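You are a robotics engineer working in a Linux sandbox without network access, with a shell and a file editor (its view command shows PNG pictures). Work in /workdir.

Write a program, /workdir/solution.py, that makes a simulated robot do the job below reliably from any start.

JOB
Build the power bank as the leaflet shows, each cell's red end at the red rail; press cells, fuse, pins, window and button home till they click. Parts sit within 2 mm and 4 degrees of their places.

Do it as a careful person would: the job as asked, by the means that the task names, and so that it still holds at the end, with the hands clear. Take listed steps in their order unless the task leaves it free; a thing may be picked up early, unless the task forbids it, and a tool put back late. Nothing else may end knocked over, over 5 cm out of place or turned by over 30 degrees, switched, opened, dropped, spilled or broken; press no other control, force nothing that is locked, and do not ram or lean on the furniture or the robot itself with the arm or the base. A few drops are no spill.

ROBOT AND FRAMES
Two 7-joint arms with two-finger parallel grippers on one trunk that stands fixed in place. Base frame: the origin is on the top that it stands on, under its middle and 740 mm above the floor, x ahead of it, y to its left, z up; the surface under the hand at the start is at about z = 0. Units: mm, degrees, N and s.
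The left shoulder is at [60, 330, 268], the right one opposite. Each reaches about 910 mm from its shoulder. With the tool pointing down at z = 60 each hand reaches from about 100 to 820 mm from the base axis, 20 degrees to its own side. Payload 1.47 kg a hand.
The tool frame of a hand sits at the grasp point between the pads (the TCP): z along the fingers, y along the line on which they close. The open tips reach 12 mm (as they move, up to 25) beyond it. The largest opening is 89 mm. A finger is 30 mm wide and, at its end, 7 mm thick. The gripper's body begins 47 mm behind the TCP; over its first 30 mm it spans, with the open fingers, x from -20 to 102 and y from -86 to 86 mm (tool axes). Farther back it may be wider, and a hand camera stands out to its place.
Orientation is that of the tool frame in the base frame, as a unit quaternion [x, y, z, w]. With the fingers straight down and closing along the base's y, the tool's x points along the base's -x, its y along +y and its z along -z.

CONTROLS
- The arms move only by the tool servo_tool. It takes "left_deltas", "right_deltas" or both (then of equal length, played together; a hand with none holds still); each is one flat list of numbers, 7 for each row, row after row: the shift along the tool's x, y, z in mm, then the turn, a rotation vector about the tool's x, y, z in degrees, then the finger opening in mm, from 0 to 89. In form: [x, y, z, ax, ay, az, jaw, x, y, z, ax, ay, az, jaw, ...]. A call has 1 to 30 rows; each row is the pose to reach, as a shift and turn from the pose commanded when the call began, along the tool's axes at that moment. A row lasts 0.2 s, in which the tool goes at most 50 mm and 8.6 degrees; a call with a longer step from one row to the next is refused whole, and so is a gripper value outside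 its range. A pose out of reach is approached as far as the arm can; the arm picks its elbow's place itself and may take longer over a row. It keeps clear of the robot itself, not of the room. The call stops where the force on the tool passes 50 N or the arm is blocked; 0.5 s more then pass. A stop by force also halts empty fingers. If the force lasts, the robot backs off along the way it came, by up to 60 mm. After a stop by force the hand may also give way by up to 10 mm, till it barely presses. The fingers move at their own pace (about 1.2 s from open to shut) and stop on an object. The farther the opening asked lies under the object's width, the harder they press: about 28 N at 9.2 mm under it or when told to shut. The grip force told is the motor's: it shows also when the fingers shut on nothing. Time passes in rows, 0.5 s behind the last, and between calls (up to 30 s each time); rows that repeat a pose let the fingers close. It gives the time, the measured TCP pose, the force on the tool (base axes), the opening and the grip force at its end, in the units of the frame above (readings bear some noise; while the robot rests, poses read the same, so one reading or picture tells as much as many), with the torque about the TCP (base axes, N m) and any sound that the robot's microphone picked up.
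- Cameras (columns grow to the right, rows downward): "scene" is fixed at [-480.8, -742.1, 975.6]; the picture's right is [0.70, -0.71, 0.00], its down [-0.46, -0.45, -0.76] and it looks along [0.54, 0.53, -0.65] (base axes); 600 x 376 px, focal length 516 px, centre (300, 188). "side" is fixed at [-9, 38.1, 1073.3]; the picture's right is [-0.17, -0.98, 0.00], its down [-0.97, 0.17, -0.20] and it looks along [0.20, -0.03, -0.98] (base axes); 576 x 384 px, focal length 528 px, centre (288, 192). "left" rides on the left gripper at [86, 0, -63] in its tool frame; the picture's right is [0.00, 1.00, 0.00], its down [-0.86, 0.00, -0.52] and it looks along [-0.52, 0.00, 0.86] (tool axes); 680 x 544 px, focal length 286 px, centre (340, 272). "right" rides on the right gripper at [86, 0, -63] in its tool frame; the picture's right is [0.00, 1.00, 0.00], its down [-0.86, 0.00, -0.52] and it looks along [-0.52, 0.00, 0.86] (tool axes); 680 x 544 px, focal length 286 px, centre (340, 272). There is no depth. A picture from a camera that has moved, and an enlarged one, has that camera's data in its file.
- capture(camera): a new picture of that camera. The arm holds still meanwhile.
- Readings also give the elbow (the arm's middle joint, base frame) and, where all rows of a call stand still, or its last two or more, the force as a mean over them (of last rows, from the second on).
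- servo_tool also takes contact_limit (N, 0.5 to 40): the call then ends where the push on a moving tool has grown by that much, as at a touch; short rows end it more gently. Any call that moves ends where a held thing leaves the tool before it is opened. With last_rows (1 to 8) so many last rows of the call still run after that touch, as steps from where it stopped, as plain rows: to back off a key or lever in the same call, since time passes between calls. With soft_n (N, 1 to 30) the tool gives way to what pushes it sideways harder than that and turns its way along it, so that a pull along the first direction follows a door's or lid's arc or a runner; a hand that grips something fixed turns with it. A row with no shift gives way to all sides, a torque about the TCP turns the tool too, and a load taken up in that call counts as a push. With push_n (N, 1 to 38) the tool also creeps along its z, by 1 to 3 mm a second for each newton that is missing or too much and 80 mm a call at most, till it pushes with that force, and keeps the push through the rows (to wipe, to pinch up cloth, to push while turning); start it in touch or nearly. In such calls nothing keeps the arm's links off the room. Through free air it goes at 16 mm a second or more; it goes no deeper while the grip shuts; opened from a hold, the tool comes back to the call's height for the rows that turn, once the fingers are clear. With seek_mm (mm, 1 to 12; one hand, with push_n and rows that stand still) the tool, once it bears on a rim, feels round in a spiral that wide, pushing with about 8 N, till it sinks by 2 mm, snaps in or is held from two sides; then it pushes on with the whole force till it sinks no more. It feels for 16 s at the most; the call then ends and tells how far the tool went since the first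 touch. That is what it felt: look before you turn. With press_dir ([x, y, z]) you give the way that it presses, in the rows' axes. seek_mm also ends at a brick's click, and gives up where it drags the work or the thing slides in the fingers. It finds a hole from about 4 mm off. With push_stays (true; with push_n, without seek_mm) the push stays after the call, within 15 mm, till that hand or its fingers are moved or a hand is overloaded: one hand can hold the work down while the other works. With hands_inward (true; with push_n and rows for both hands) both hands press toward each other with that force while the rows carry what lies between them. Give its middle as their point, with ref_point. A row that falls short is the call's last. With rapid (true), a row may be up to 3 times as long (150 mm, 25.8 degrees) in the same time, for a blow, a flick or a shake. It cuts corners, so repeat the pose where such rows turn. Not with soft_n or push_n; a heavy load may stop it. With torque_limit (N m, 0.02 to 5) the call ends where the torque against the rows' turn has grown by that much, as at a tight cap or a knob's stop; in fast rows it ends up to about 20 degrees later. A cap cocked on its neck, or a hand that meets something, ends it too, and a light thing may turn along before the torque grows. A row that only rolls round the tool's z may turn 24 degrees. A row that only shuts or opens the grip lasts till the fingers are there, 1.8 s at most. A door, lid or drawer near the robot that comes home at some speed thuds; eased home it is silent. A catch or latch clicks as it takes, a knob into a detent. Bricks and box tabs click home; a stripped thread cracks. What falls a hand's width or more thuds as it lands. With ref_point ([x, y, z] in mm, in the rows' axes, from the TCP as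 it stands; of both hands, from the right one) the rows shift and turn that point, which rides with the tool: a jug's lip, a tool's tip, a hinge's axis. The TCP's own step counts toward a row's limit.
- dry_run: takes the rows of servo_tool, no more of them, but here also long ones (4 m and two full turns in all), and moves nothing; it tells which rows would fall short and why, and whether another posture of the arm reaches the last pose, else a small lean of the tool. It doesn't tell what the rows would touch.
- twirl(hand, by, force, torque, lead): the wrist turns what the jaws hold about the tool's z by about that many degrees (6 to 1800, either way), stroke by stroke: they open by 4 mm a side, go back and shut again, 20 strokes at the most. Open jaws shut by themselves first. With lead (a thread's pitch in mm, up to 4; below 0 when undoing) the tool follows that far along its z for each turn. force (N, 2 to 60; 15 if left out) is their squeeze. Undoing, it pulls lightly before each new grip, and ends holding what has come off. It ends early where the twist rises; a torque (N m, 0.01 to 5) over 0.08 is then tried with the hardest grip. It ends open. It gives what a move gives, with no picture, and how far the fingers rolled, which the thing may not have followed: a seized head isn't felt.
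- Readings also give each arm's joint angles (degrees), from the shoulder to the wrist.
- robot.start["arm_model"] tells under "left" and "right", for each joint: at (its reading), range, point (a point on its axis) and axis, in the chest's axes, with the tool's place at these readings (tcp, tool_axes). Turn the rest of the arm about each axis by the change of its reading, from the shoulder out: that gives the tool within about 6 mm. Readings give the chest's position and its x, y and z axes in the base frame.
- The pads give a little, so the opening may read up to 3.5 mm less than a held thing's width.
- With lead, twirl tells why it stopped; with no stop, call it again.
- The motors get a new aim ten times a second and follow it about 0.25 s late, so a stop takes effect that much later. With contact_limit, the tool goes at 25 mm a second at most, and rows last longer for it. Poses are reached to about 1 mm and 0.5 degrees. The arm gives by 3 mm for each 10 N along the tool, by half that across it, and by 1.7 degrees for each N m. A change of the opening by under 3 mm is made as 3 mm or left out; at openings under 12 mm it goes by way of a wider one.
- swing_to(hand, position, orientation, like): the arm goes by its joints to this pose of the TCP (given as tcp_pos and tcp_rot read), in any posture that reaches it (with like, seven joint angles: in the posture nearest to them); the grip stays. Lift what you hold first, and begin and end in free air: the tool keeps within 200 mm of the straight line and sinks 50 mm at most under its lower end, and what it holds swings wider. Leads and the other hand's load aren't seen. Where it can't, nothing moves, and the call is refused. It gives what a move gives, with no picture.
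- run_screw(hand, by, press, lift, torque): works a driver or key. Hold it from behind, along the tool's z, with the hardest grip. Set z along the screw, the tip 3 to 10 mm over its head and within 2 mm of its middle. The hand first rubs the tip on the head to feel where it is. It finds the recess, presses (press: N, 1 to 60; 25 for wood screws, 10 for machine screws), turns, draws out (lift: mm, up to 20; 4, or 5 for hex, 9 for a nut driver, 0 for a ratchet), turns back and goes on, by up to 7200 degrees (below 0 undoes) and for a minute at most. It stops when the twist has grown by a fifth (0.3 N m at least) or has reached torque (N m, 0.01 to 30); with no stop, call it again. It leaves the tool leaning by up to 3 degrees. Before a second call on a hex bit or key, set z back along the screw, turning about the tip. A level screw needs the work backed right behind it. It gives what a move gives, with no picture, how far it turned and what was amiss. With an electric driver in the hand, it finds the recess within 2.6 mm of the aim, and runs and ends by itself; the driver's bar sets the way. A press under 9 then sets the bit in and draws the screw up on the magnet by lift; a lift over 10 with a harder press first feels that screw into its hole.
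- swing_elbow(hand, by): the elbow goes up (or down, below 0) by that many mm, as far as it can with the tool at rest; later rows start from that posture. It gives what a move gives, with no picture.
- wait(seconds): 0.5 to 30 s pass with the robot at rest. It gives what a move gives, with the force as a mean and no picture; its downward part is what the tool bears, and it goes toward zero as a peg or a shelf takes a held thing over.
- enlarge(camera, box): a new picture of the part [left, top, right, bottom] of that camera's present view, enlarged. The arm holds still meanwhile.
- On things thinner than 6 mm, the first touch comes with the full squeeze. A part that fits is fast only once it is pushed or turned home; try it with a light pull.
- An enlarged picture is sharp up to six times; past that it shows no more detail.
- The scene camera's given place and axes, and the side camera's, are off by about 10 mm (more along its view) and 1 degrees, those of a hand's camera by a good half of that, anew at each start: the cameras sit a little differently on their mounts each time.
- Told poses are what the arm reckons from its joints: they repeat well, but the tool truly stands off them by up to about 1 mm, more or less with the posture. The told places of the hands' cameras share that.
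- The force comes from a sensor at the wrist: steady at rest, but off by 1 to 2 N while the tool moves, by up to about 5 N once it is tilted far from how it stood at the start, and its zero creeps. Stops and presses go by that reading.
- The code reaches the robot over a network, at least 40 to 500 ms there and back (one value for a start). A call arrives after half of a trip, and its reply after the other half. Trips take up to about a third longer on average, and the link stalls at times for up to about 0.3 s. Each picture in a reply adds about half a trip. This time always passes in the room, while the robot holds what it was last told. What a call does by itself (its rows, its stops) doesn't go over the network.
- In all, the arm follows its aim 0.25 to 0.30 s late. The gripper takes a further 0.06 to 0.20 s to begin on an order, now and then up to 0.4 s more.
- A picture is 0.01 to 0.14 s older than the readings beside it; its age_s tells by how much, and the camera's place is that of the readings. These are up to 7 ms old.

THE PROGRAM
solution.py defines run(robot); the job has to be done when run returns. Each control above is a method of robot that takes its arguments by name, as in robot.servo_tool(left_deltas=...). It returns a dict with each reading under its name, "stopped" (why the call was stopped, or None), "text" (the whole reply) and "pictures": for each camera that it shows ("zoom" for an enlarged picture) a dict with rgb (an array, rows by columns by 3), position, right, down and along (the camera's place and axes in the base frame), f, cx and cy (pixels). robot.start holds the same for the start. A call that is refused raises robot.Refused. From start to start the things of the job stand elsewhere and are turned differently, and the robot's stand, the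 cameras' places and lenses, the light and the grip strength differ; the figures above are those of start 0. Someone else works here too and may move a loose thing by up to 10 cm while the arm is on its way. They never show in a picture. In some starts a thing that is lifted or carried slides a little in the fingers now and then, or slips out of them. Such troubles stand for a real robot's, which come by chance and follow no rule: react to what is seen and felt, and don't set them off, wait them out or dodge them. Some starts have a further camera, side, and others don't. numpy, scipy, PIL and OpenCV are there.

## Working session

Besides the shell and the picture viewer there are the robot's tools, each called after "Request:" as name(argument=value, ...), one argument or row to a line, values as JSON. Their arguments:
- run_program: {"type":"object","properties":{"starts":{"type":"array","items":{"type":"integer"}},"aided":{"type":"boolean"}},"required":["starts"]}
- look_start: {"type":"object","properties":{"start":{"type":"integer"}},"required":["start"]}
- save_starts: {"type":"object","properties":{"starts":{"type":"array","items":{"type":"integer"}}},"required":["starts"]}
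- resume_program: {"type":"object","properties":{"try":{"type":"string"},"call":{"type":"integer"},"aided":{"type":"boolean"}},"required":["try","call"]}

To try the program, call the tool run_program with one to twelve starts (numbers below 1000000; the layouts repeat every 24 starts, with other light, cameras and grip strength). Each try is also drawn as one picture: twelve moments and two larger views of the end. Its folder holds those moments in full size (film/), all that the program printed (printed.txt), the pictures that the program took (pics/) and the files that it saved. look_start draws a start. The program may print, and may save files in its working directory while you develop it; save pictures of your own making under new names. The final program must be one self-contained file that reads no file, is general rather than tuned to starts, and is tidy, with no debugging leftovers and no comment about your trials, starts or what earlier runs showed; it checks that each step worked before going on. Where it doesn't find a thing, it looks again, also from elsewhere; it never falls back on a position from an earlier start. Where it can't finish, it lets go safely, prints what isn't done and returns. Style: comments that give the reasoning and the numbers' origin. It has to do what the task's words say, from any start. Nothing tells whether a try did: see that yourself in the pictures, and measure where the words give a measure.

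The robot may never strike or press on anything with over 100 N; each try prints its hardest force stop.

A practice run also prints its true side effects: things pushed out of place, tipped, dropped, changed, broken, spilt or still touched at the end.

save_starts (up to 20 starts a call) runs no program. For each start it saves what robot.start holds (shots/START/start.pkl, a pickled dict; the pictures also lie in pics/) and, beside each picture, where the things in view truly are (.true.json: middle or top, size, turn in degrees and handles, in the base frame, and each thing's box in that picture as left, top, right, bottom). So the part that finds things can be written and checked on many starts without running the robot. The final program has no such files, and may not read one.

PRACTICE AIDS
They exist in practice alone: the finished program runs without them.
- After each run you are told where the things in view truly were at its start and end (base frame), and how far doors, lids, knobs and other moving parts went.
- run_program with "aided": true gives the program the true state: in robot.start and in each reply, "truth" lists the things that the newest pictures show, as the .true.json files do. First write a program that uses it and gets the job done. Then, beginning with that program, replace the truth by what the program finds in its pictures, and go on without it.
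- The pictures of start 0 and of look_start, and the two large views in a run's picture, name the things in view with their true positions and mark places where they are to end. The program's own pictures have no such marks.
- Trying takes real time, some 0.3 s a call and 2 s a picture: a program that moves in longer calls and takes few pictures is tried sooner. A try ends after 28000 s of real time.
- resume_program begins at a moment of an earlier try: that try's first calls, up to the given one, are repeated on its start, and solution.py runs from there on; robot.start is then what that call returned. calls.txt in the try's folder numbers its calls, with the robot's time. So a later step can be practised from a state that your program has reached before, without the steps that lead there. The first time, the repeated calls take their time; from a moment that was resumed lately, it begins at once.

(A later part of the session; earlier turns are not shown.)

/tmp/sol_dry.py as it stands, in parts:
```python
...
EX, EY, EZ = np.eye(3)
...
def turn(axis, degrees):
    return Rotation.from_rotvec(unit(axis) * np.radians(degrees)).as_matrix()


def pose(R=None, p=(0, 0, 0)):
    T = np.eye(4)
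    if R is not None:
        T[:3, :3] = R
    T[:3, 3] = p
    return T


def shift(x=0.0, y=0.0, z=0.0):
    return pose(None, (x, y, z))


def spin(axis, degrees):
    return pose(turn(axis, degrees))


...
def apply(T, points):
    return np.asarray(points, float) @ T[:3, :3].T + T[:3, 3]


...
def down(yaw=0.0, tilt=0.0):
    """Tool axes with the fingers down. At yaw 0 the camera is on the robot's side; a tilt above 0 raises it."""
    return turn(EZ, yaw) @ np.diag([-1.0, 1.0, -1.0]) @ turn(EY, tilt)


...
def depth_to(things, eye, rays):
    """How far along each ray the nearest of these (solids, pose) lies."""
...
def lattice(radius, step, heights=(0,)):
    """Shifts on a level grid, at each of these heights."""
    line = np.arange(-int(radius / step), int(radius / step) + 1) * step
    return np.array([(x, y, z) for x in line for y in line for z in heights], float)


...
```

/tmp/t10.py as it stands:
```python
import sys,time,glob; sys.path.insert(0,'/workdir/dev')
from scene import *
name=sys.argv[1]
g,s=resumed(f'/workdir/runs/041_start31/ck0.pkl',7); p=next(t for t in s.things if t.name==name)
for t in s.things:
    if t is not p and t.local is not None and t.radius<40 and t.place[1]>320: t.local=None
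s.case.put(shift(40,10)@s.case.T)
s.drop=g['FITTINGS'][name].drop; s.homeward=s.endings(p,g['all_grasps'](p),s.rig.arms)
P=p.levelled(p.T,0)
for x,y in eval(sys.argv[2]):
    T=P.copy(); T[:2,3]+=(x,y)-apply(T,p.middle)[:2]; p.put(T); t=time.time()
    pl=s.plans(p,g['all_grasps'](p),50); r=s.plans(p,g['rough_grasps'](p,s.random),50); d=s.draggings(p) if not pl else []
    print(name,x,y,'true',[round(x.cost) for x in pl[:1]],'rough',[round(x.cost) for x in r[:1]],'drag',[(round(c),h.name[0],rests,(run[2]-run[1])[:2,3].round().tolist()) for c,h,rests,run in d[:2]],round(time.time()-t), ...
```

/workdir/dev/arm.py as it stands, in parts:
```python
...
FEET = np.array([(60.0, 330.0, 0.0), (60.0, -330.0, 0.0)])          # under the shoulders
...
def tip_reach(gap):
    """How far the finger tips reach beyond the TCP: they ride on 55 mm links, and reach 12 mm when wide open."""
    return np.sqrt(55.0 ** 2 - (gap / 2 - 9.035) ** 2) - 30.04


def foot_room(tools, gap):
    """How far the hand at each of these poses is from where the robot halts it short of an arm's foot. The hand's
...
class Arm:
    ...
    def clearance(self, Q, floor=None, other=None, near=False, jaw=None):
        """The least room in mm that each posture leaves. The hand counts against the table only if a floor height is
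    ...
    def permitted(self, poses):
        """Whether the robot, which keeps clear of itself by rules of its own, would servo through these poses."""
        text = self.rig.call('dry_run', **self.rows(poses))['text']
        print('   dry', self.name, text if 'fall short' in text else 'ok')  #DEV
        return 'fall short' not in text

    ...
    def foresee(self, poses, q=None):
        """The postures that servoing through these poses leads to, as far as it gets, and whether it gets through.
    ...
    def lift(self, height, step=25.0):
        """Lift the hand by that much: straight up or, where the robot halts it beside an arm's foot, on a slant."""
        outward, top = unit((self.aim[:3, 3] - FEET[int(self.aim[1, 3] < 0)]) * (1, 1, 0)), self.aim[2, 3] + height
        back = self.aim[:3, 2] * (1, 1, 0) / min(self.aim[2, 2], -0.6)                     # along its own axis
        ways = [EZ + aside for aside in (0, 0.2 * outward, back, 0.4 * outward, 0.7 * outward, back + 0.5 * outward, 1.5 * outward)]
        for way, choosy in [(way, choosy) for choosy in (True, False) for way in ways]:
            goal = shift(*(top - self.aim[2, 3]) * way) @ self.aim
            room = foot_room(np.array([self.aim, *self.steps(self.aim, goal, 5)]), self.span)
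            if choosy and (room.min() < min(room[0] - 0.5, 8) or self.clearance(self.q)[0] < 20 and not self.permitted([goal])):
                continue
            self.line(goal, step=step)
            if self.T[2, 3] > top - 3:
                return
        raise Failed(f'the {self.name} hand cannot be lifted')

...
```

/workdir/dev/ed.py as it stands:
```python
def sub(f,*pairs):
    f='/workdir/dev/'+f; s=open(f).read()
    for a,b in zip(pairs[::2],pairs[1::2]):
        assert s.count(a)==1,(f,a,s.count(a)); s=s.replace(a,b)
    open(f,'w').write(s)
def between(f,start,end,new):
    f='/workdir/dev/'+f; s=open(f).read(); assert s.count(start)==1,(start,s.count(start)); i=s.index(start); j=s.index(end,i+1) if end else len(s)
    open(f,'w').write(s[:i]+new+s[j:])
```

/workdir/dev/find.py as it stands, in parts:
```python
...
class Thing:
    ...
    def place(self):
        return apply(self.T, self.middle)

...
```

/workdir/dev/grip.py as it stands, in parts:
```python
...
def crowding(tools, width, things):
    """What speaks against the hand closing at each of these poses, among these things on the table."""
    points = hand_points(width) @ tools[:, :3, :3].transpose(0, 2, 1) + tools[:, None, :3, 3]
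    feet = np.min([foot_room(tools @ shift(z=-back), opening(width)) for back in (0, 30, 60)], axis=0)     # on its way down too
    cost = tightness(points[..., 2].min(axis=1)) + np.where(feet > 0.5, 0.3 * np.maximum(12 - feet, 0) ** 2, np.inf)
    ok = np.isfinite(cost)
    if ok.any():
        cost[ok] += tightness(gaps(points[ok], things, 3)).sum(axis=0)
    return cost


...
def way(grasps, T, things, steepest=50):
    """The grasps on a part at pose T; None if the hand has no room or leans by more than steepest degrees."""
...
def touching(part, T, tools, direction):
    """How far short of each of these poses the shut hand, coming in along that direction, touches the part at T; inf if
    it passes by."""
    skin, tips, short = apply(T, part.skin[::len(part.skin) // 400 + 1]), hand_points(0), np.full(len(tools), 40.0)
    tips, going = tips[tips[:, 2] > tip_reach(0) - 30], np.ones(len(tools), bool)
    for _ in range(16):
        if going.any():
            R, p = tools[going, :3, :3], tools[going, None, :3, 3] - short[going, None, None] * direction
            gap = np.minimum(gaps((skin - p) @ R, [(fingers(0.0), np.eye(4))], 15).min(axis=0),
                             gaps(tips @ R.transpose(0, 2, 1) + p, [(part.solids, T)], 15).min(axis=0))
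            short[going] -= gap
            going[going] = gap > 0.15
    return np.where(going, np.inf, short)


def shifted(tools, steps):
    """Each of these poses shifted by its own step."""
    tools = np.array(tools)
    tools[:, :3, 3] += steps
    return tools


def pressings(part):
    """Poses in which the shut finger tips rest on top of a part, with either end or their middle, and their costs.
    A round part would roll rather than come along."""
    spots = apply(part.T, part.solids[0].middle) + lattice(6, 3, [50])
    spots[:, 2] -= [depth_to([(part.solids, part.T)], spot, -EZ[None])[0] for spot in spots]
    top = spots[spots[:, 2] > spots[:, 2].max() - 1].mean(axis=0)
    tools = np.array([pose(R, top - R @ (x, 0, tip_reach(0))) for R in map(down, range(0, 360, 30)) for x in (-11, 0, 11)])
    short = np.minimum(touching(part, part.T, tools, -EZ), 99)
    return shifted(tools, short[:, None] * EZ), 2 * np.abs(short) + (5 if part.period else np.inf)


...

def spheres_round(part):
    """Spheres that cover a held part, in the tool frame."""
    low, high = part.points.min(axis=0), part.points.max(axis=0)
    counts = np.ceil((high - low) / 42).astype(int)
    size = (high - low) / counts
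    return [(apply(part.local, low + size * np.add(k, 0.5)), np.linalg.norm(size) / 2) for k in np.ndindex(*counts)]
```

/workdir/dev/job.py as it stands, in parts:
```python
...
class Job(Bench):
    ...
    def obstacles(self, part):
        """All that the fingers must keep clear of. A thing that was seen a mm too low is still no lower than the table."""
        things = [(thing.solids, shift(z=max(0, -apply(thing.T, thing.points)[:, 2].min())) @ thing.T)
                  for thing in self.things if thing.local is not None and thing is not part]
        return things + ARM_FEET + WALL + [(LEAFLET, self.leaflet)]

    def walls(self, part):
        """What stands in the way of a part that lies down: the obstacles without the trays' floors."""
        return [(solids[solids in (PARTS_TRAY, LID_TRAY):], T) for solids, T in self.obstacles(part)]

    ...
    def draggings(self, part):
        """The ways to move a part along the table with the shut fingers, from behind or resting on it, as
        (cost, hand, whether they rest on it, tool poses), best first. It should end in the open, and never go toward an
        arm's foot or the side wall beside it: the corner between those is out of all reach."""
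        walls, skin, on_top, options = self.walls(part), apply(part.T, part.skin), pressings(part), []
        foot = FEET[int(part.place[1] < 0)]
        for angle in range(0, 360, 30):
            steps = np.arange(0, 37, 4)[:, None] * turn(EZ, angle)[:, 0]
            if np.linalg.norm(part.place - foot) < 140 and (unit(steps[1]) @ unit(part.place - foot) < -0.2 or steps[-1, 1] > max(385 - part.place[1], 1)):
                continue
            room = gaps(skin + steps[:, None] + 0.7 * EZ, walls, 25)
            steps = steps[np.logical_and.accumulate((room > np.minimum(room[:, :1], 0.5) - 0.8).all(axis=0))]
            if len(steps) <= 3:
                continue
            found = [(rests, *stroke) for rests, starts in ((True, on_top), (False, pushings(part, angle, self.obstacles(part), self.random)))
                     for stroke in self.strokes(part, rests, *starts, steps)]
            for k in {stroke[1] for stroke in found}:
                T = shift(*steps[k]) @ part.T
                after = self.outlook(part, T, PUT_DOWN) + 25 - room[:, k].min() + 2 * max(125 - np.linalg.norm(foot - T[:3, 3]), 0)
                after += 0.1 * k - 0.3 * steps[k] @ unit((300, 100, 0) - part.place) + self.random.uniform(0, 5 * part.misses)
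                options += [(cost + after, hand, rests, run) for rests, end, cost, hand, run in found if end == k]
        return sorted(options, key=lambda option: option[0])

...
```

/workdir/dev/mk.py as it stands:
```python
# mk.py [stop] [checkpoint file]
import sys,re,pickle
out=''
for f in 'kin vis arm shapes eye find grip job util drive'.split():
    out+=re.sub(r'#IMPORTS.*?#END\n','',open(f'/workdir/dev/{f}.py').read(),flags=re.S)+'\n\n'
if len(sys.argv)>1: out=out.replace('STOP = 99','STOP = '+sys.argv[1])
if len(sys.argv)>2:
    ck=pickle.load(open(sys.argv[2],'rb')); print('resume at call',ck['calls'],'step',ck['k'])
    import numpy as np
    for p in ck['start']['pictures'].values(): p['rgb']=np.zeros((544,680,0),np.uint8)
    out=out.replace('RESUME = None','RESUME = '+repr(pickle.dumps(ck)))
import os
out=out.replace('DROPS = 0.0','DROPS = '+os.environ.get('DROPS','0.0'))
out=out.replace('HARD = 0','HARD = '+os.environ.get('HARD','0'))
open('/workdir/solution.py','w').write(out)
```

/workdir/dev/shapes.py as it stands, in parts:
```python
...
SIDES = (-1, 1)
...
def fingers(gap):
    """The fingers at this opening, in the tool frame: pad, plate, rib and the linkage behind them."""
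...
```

```bash
cd /workdir/dev; cat > /tmp/e.py <<'EOF'
from ed import *
sub('grip.py','''    """What speaks against the hand closing at each of these poses, among these things on the table."""
''','''    """What speaks against the hand closing at each of these poses, among these things on the table."""
    if len(tools) > 200:                                            # in portions, to spare memory
        return np.concatenate([crowding(some, width, things) for some in np.array_split(tools, 2)])
''','''    it passes by."""
''','''    it passes by."""
    if len(tools) > 200:
        return np.concatenate([touching(part, T, some, direction) for some in np.array_split(tools, 2)])
''')
between('grip.py','def pressings(part):','def spheres_round(part):','''def leanings(random, count=3000):
    """Poses of the shut hand that have the lowest end of its tips at the origin. They lean to any side by up to 63
    degrees, beyond which the hand's body would be in the table."""
    yaw, lean, side = random.uniform(0, (360, 63, 360), (count, 3)).T
    R = Rotation.from_euler('ZXZ', np.column_stack([side, lean, yaw]), degrees=True).as_matrix() @ down()
    tips = np.vstack([s.points for s in fingers(0.0)]) @ R.transpose(0, 2, 1)
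    lowest = tips[..., 2].min(axis=1)
    low = tips[..., 2:] < lowest[:, None, None] + 4
    ends = np.column_stack([(tips[..., :2] * low).sum(axis=1) / low.sum(axis=1), lowest])
    return np.array([pose(*both) for both in zip(R, -ends)])


def roomiest(tools, things, count):
    """The numbers of so many of these poses in which the shut hand has most room."""
    costs = crowding(tools, 0, things)
    return np.argsort(costs, kind='stable')[:min(count, np.isfinite(costs).sum())]


def pressings(part, things, random):
    """Poses in which the shut finger tips rest on top of a part, and their costs. A round part may roll rather than come along."""
    spots = apply(part.T, part.solids[0].middle) + lattice(6, 3, [50])
    spots[:, 2] -= [depth_to([(part.solids, part.T)], spot, -EZ[None])[0] for spot in spots]
    top = spots[spots[:, 2] > spots[:, 2].max() - 1].mean(axis=0)
    plumb = [pose(R, -R @ (x, 0, tip_reach(0))) for R in map(down, range(0, 360, 30)) for x in (-11, 0, 11)]
    tools = shifted([*plumb, *leanings(random, 9000)], top)
    tools = tools[roomiest(tools, things, 200)]
    short = np.minimum(touching(part, part.T, tools, -EZ), 99)
    return shifted(tools, short[:, None] * EZ), 2 * np.abs(short) + (5 if part.period else 60)


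def pushings(part, angle, things, random):
    """Poses in which the shut fingers stand 2.5 mm behind a part to push it in this direction, and their costs. It only
    follows if the push goes straight ahead through its middle and not down on it. How the place of the first touch
    changes when the part is shifted or turned a little tells the push's direction and its lever."""
    (ahead, across, _), body = turn(EZ, angle).T, apply(part.T, part.solids[0].middle)
    tools, heights = leanings(random), apply(part.T, part.points)[:, 2]
    aside, z = random.uniform((-14, heights.min() + 1.2), (14, heights.max() - 3), (len(tools), 2)).T
    tools = shifted(tools, body * (1, 1, 0) + np.outer(aside, across) + np.outer(z, EZ))
    tools = tools[np.min([foot_room(tools @ shift(z=-back), 0) for back in (30, 60)], axis=0) > 0]
    short = touching(part, part.T, tools, ahead)
    tools = shifted(tools[short < 99], -short[short < 99, None] * ahead)
    tools = tools[roomiest(shifted(tools, -2.5 * ahead), [*things, (part.solids, shift(*2 * ahead) @ part.T)], 400)]
    changes = [shift(*1.5 * a * across) for a in SIDES] + [shift(z=-1.5)] + [shift(*body) @ spin(EZ, 12 * a) @ shift(*-body) for a in SIDES]
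    left, right, lower, one, other = (np.clip(touching(part, change @ part.T, tools, ahead), -30, 30) for change in changes)
    sideways, downward, lever = np.maximum(np.abs(left), np.abs(right)) / 1.5, np.abs(lower) / 1.5, np.abs(one - other) / np.radians(24)
    return shifted(tools, -2.5 * ahead), (sideways / 0.15) ** 2 + (downward / 0.35) ** 2 + (lever / 1.5) ** 2


''')
sub('job.py',"walls, skin, on_top, options = self.walls(part), apply(part.T, part.skin), pressings(part), []\n        foot = FEET[int(part.place[1] < 0)]",
"things, walls, skin, options = self.obstacles(part), self.walls(part), apply(part.T, part.skin), []\n        on_top, foot = pressings(part, things, self.random), FEET[int(part.place[1] < 0)]",
"pushings(part, angle, self.obstacles(part), self.random)","pushings(part, angle, things, self.random)")
sub('arm.py','''            if choosy and (room.min() < min(room[0] - 0.5, 8) or self.clearance(self.q)[0] < 20 and not self.permitted([goal])):
                continue
''','''            if choosy and (room.min() < min(room[0] - 0.5, 8) or self.clearance(self.q)[0] < 20 and not self.permitted([goal])):
                continue
            if way[:2].any() and self.clearance(self.foresee([goal])[0]).min() < min(self.clearance(self.q)[0] - 3, 6):
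                continue
''')
EOF
PYTHONPATH=. python3 /tmp/e.py; cd ..; python3 dev/mk.py; export OMP_NUM_THREADS=1 OPENBLAS_NUM_THREADS=1; G="[(114,416),(130,400),(100,425),(114,440),(135,450),(150,465)]"; (timeout 550 python3 /tmp/t10.py board "$G" > /tmp/o1.txt 2>&1; timeout 550 python3 /tmp/t10.py fuse "$G" >> /tmp/o1.txt 2>&1  &) & timeout 550 python3 /tmp/t10.py pin "$G";timeout 550 python3 /tmp/t10.py cell "$G"; sleep 30; cat /tmp/o1.txt
```

```text
pin 114 416 true [149] rough [] drag [] 4
pin 130 400 true [] rough [] drag [(147, 'l', False, [34.0, -20.0]), (149, 'l', True, [36.0, 0.0])] 9
pin 100 425 true [] rough [] drag [(227, 'l', True, [31.0, -18.0]), (227, 'l', True, [36.0, 0.0])] 8
pin 114 440 true [] rough [] drag [(214, 'l', True, [31.0, -18.0]), (219, 'l', True, [21.0, -12.0])] 10
pin 135 450 true [] rough [] drag [(154, 'l', True, [18.0, -31.0]), (154, 'r', True, [18.0, -31.0])] 38
pin 150 465 true [] rough [] drag [(137, 'r', False, [34.0, -20.0]), (144, 'l', False, [34.0, -20.0])] 31
cell 114 416 true [84] rough [97] drag [] 4
cell 130 400 true [91] rough [94] drag [] 4
cell 100 425 true [] rough [143] drag [(184, 'l', True, [36.0, 0.0]), (210, 'l', True, [31.0, -18.0])] 7
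cell 114 440 true [] rough [] drag [(129, 'l', True, [31.0, -18.0]), (139, 'r', True, [31.0, -18.0])] 9
cell 135 450 true [] rough [] drag [(113, 'l', True, [18.0, -31.0]), (114, 'r', True, [18.0, -31.0])] 35
cell 150 465 true [] rough [] drag [(154, 'r', True, [18.0, -31.0]), (155, 'l', True, [18.0, -31.0])] 23
board 114 416 true [] rough [] drag [(164, 'l', True, [36.0, 0.0]), (182, 'l', True, [24.0, 0.0])] 10
board 130 400 true [] rough [] drag [(162, 'l', True, [36.0, 0.0]), (170, 'r', True, [36.0, 0.0])] 9
board 100 425 true [] rough [] drag [(175, 'l', True, [36.0, 0.0]), (191, 'l', True, [24.0, 0.0])] 9
board 114 440 true [] rough [] drag [(162, 'l', True, [31.0, -18.0]), (168, 'l', True, [21.0, -12.0])] 11
board 135 450 true [] rough [] drag [(111, 'r', True, [31.0, -18.0]), (112, 'l', True, [31.0, -18.0])] 32
board 150 465 true [] rough [] drag [(116, 'l', True, [18.0, -31.0]), (118, 'l', True, [31.0, -18.0])] 28
fuse 114 416 true [] rough [] drag [(165, 'l', True, [36.0, 0.0]), (182, 'l', True, [24.0, 0.0])] 7
fuse 130 400 true [] rough [] drag [(122, 'l', True, [36.0, 0.0]), (127, 'r', True, [36.0, 0.0])] 7
fuse 100 425 true [] rough [] drag [(171, 'l', True, [36.0, 0.0]), (186, 'l', True, [24.0, 0.0])] 6
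fuse 114 440 true [] rough [] drag [(160, 'l', True, [31.0, -18.0]), (164, 'l', True, [36.0, 0.0])] 7
fuse 135 450 true [] rough [] drag [(110, 'r', True, [31.0, -18.0]), (111, 'l', True, [31.0, -18.0])] 29
fuse 150 465 true [] rough [] drag [(110, 'l', True, [18.0, -31.0]), (111, 'r', True, [18.0, -31.0])] 20
```

```bash
cd /workdir; ls; ls dev; wc dev/*.py solution.py; cat dev/mk.py; ls runs | tail -20
```

```text
dev
dev_bak1
dev_bak2
dev_bak3
dev_bak4
pics
runs
shots
solution.py
start0
truth.py
arm.py
ba.py
ba2.py
base.py
build.py
case1.pkl
col.py
drift.py
drive.py
dry.py
dv.py
ed.py
eye.py
fake.py
find.py
fing1.pkl
found
geo.py
grip.py
hs.py
job.py
joint1.pkl
kin.py
lay.py
lg.sh
lid.pkl
m2.py
m3.py
m4.py
m5.py
m6.py
m7.py
m8.py
m9.py
m_case.py
m_fing.py
m_joint.py
m_parts.py
meas.py
mk.py
mkx.py
mo.py
mont.py
ov.py
park.py
r1.py
r2.pkl
r3.pkl
scene.py
shapes.py
sm.py
t1.py
t2.py
tf.py
tg.py
top.py
util.py
vf.py
vis.py
wm.py
x1.py
x2.py
x3.py
x4.py
x5.py
   456   3339  25492 dev/arm.py
    45    173   2446 dev/ba.py
    24     76   1366 dev/ba2.py
    37    143   2167 dev/base.py
     7     11    199 dev/build.py
    31    117   2174 dev/col.py
    21     75   1252 dev/drift.py
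    81    438   4251 dev/drive.py
    53    210   3308 dev/dry.py
    51    161   3098 dev/dv.py
     8     25    411 dev/ed.py
   109    649   5568 dev/eye.py
    27     96   1930 dev/fake.py
   348   2854  21826 dev/find.py
    11     28    462 dev/geo.py
   294   2694  17910 dev/grip.py
    14     84   1095 dev/hs.py
   742   5223  42824 dev/job.py
   173   1134   7309 dev/kin.py
    18     77    995 dev/lay.py
    22     61    958 dev/m2.py
    11     88    769 dev/m3.py
    24     73   1490 dev/m4.py
     6     26    401 dev/m5.py
    37    119   2396 dev/m6.py
    15     56    874 dev/m7.py
    20     73   1648 dev/m8.py
    25     92   1447 dev/m9.py
    24     74   1604 dev/m_case.py
    42    133   2546 dev/m_fing.py
    19     95   1200 dev/m_joint.py
    36    175   3493 dev/m_parts.py
    56    253   3552 dev/meas.py
    15     62    783 dev/mk.py
     6     26    307 dev/mkx.py
     8     39    557 dev/mo.py
    12     53    612 dev/mont.py
    38     90   2293 dev/ov.py
    15     87    868 dev/park.py
    13     61    692 dev/r1.py
    28    125   1664 dev/scene.py
    96   1071   6227 dev/shapes.py
    24    169   2014 dev/sm.py
    14     36    699 dev/t1.py
    17     57    744 dev/t2.py
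    23    148   1597 dev/tf.py
    18    112   1575 dev/tg.py
    15     43    897 dev/top.py
    28    117   2107 dev/util.py
    13     39    611 dev/vf.py
   372   2796  20642 dev/vis.py
    24    127   1812 dev/wm.py
    39    141   1983 dev/x1.py
    33    165   2113 dev/x2.py
    25     83   1298 dev/x3.py
    37    117   2081 dev/x4.py
    13     46    700 dev/x5.py
  2698  20273 153947 solution.py
  6511  45008 377284 total
# mk.py [stop] [checkpoint file]
import sys,re,pickle
out=''
for f in 'kin vis arm shapes eye find grip job util drive'.split():
    out+=re.sub(r'#IMPORTS.*?#END\n','',open(f'/workdir/dev/{f}.py').read(),flags=re.S)+'\n\n'
if len(sys.argv)>1: out=out.replace('STOP = 99','STOP = '+sys.argv[1])
if len(sys.argv)>2:
    ck=pickle.load(open(sys.argv[2],'rb')); print('resume at call',ck['calls'],'step',ck['k'])
    import numpy as np
    for p in ck['start']['pictures'].values(): p['rgb']=np.zeros((544,680,0),np.uint8)
    out=out.replace('RESUME = None','RESUME = '+repr(pickle.dumps(ck)))
import os
out=out.replace('DROPS = 0.0','DROPS = '+os.environ.get('DROPS','0.0'))
out=out.replace('HARD = 0','HARD = '+os.environ.get('HARD','0'))
open('/workdir/solution.py','w').write(out)
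038_start51
038_start54
039_start25
039_start28
039_start40
039_start43
039_start61
039_start71
040_start28
040_start40
040_start43
040_start48
040_start54
040_start61
041_start29
041_start31
041_start32
041_start34
041_start35
041_start52
```

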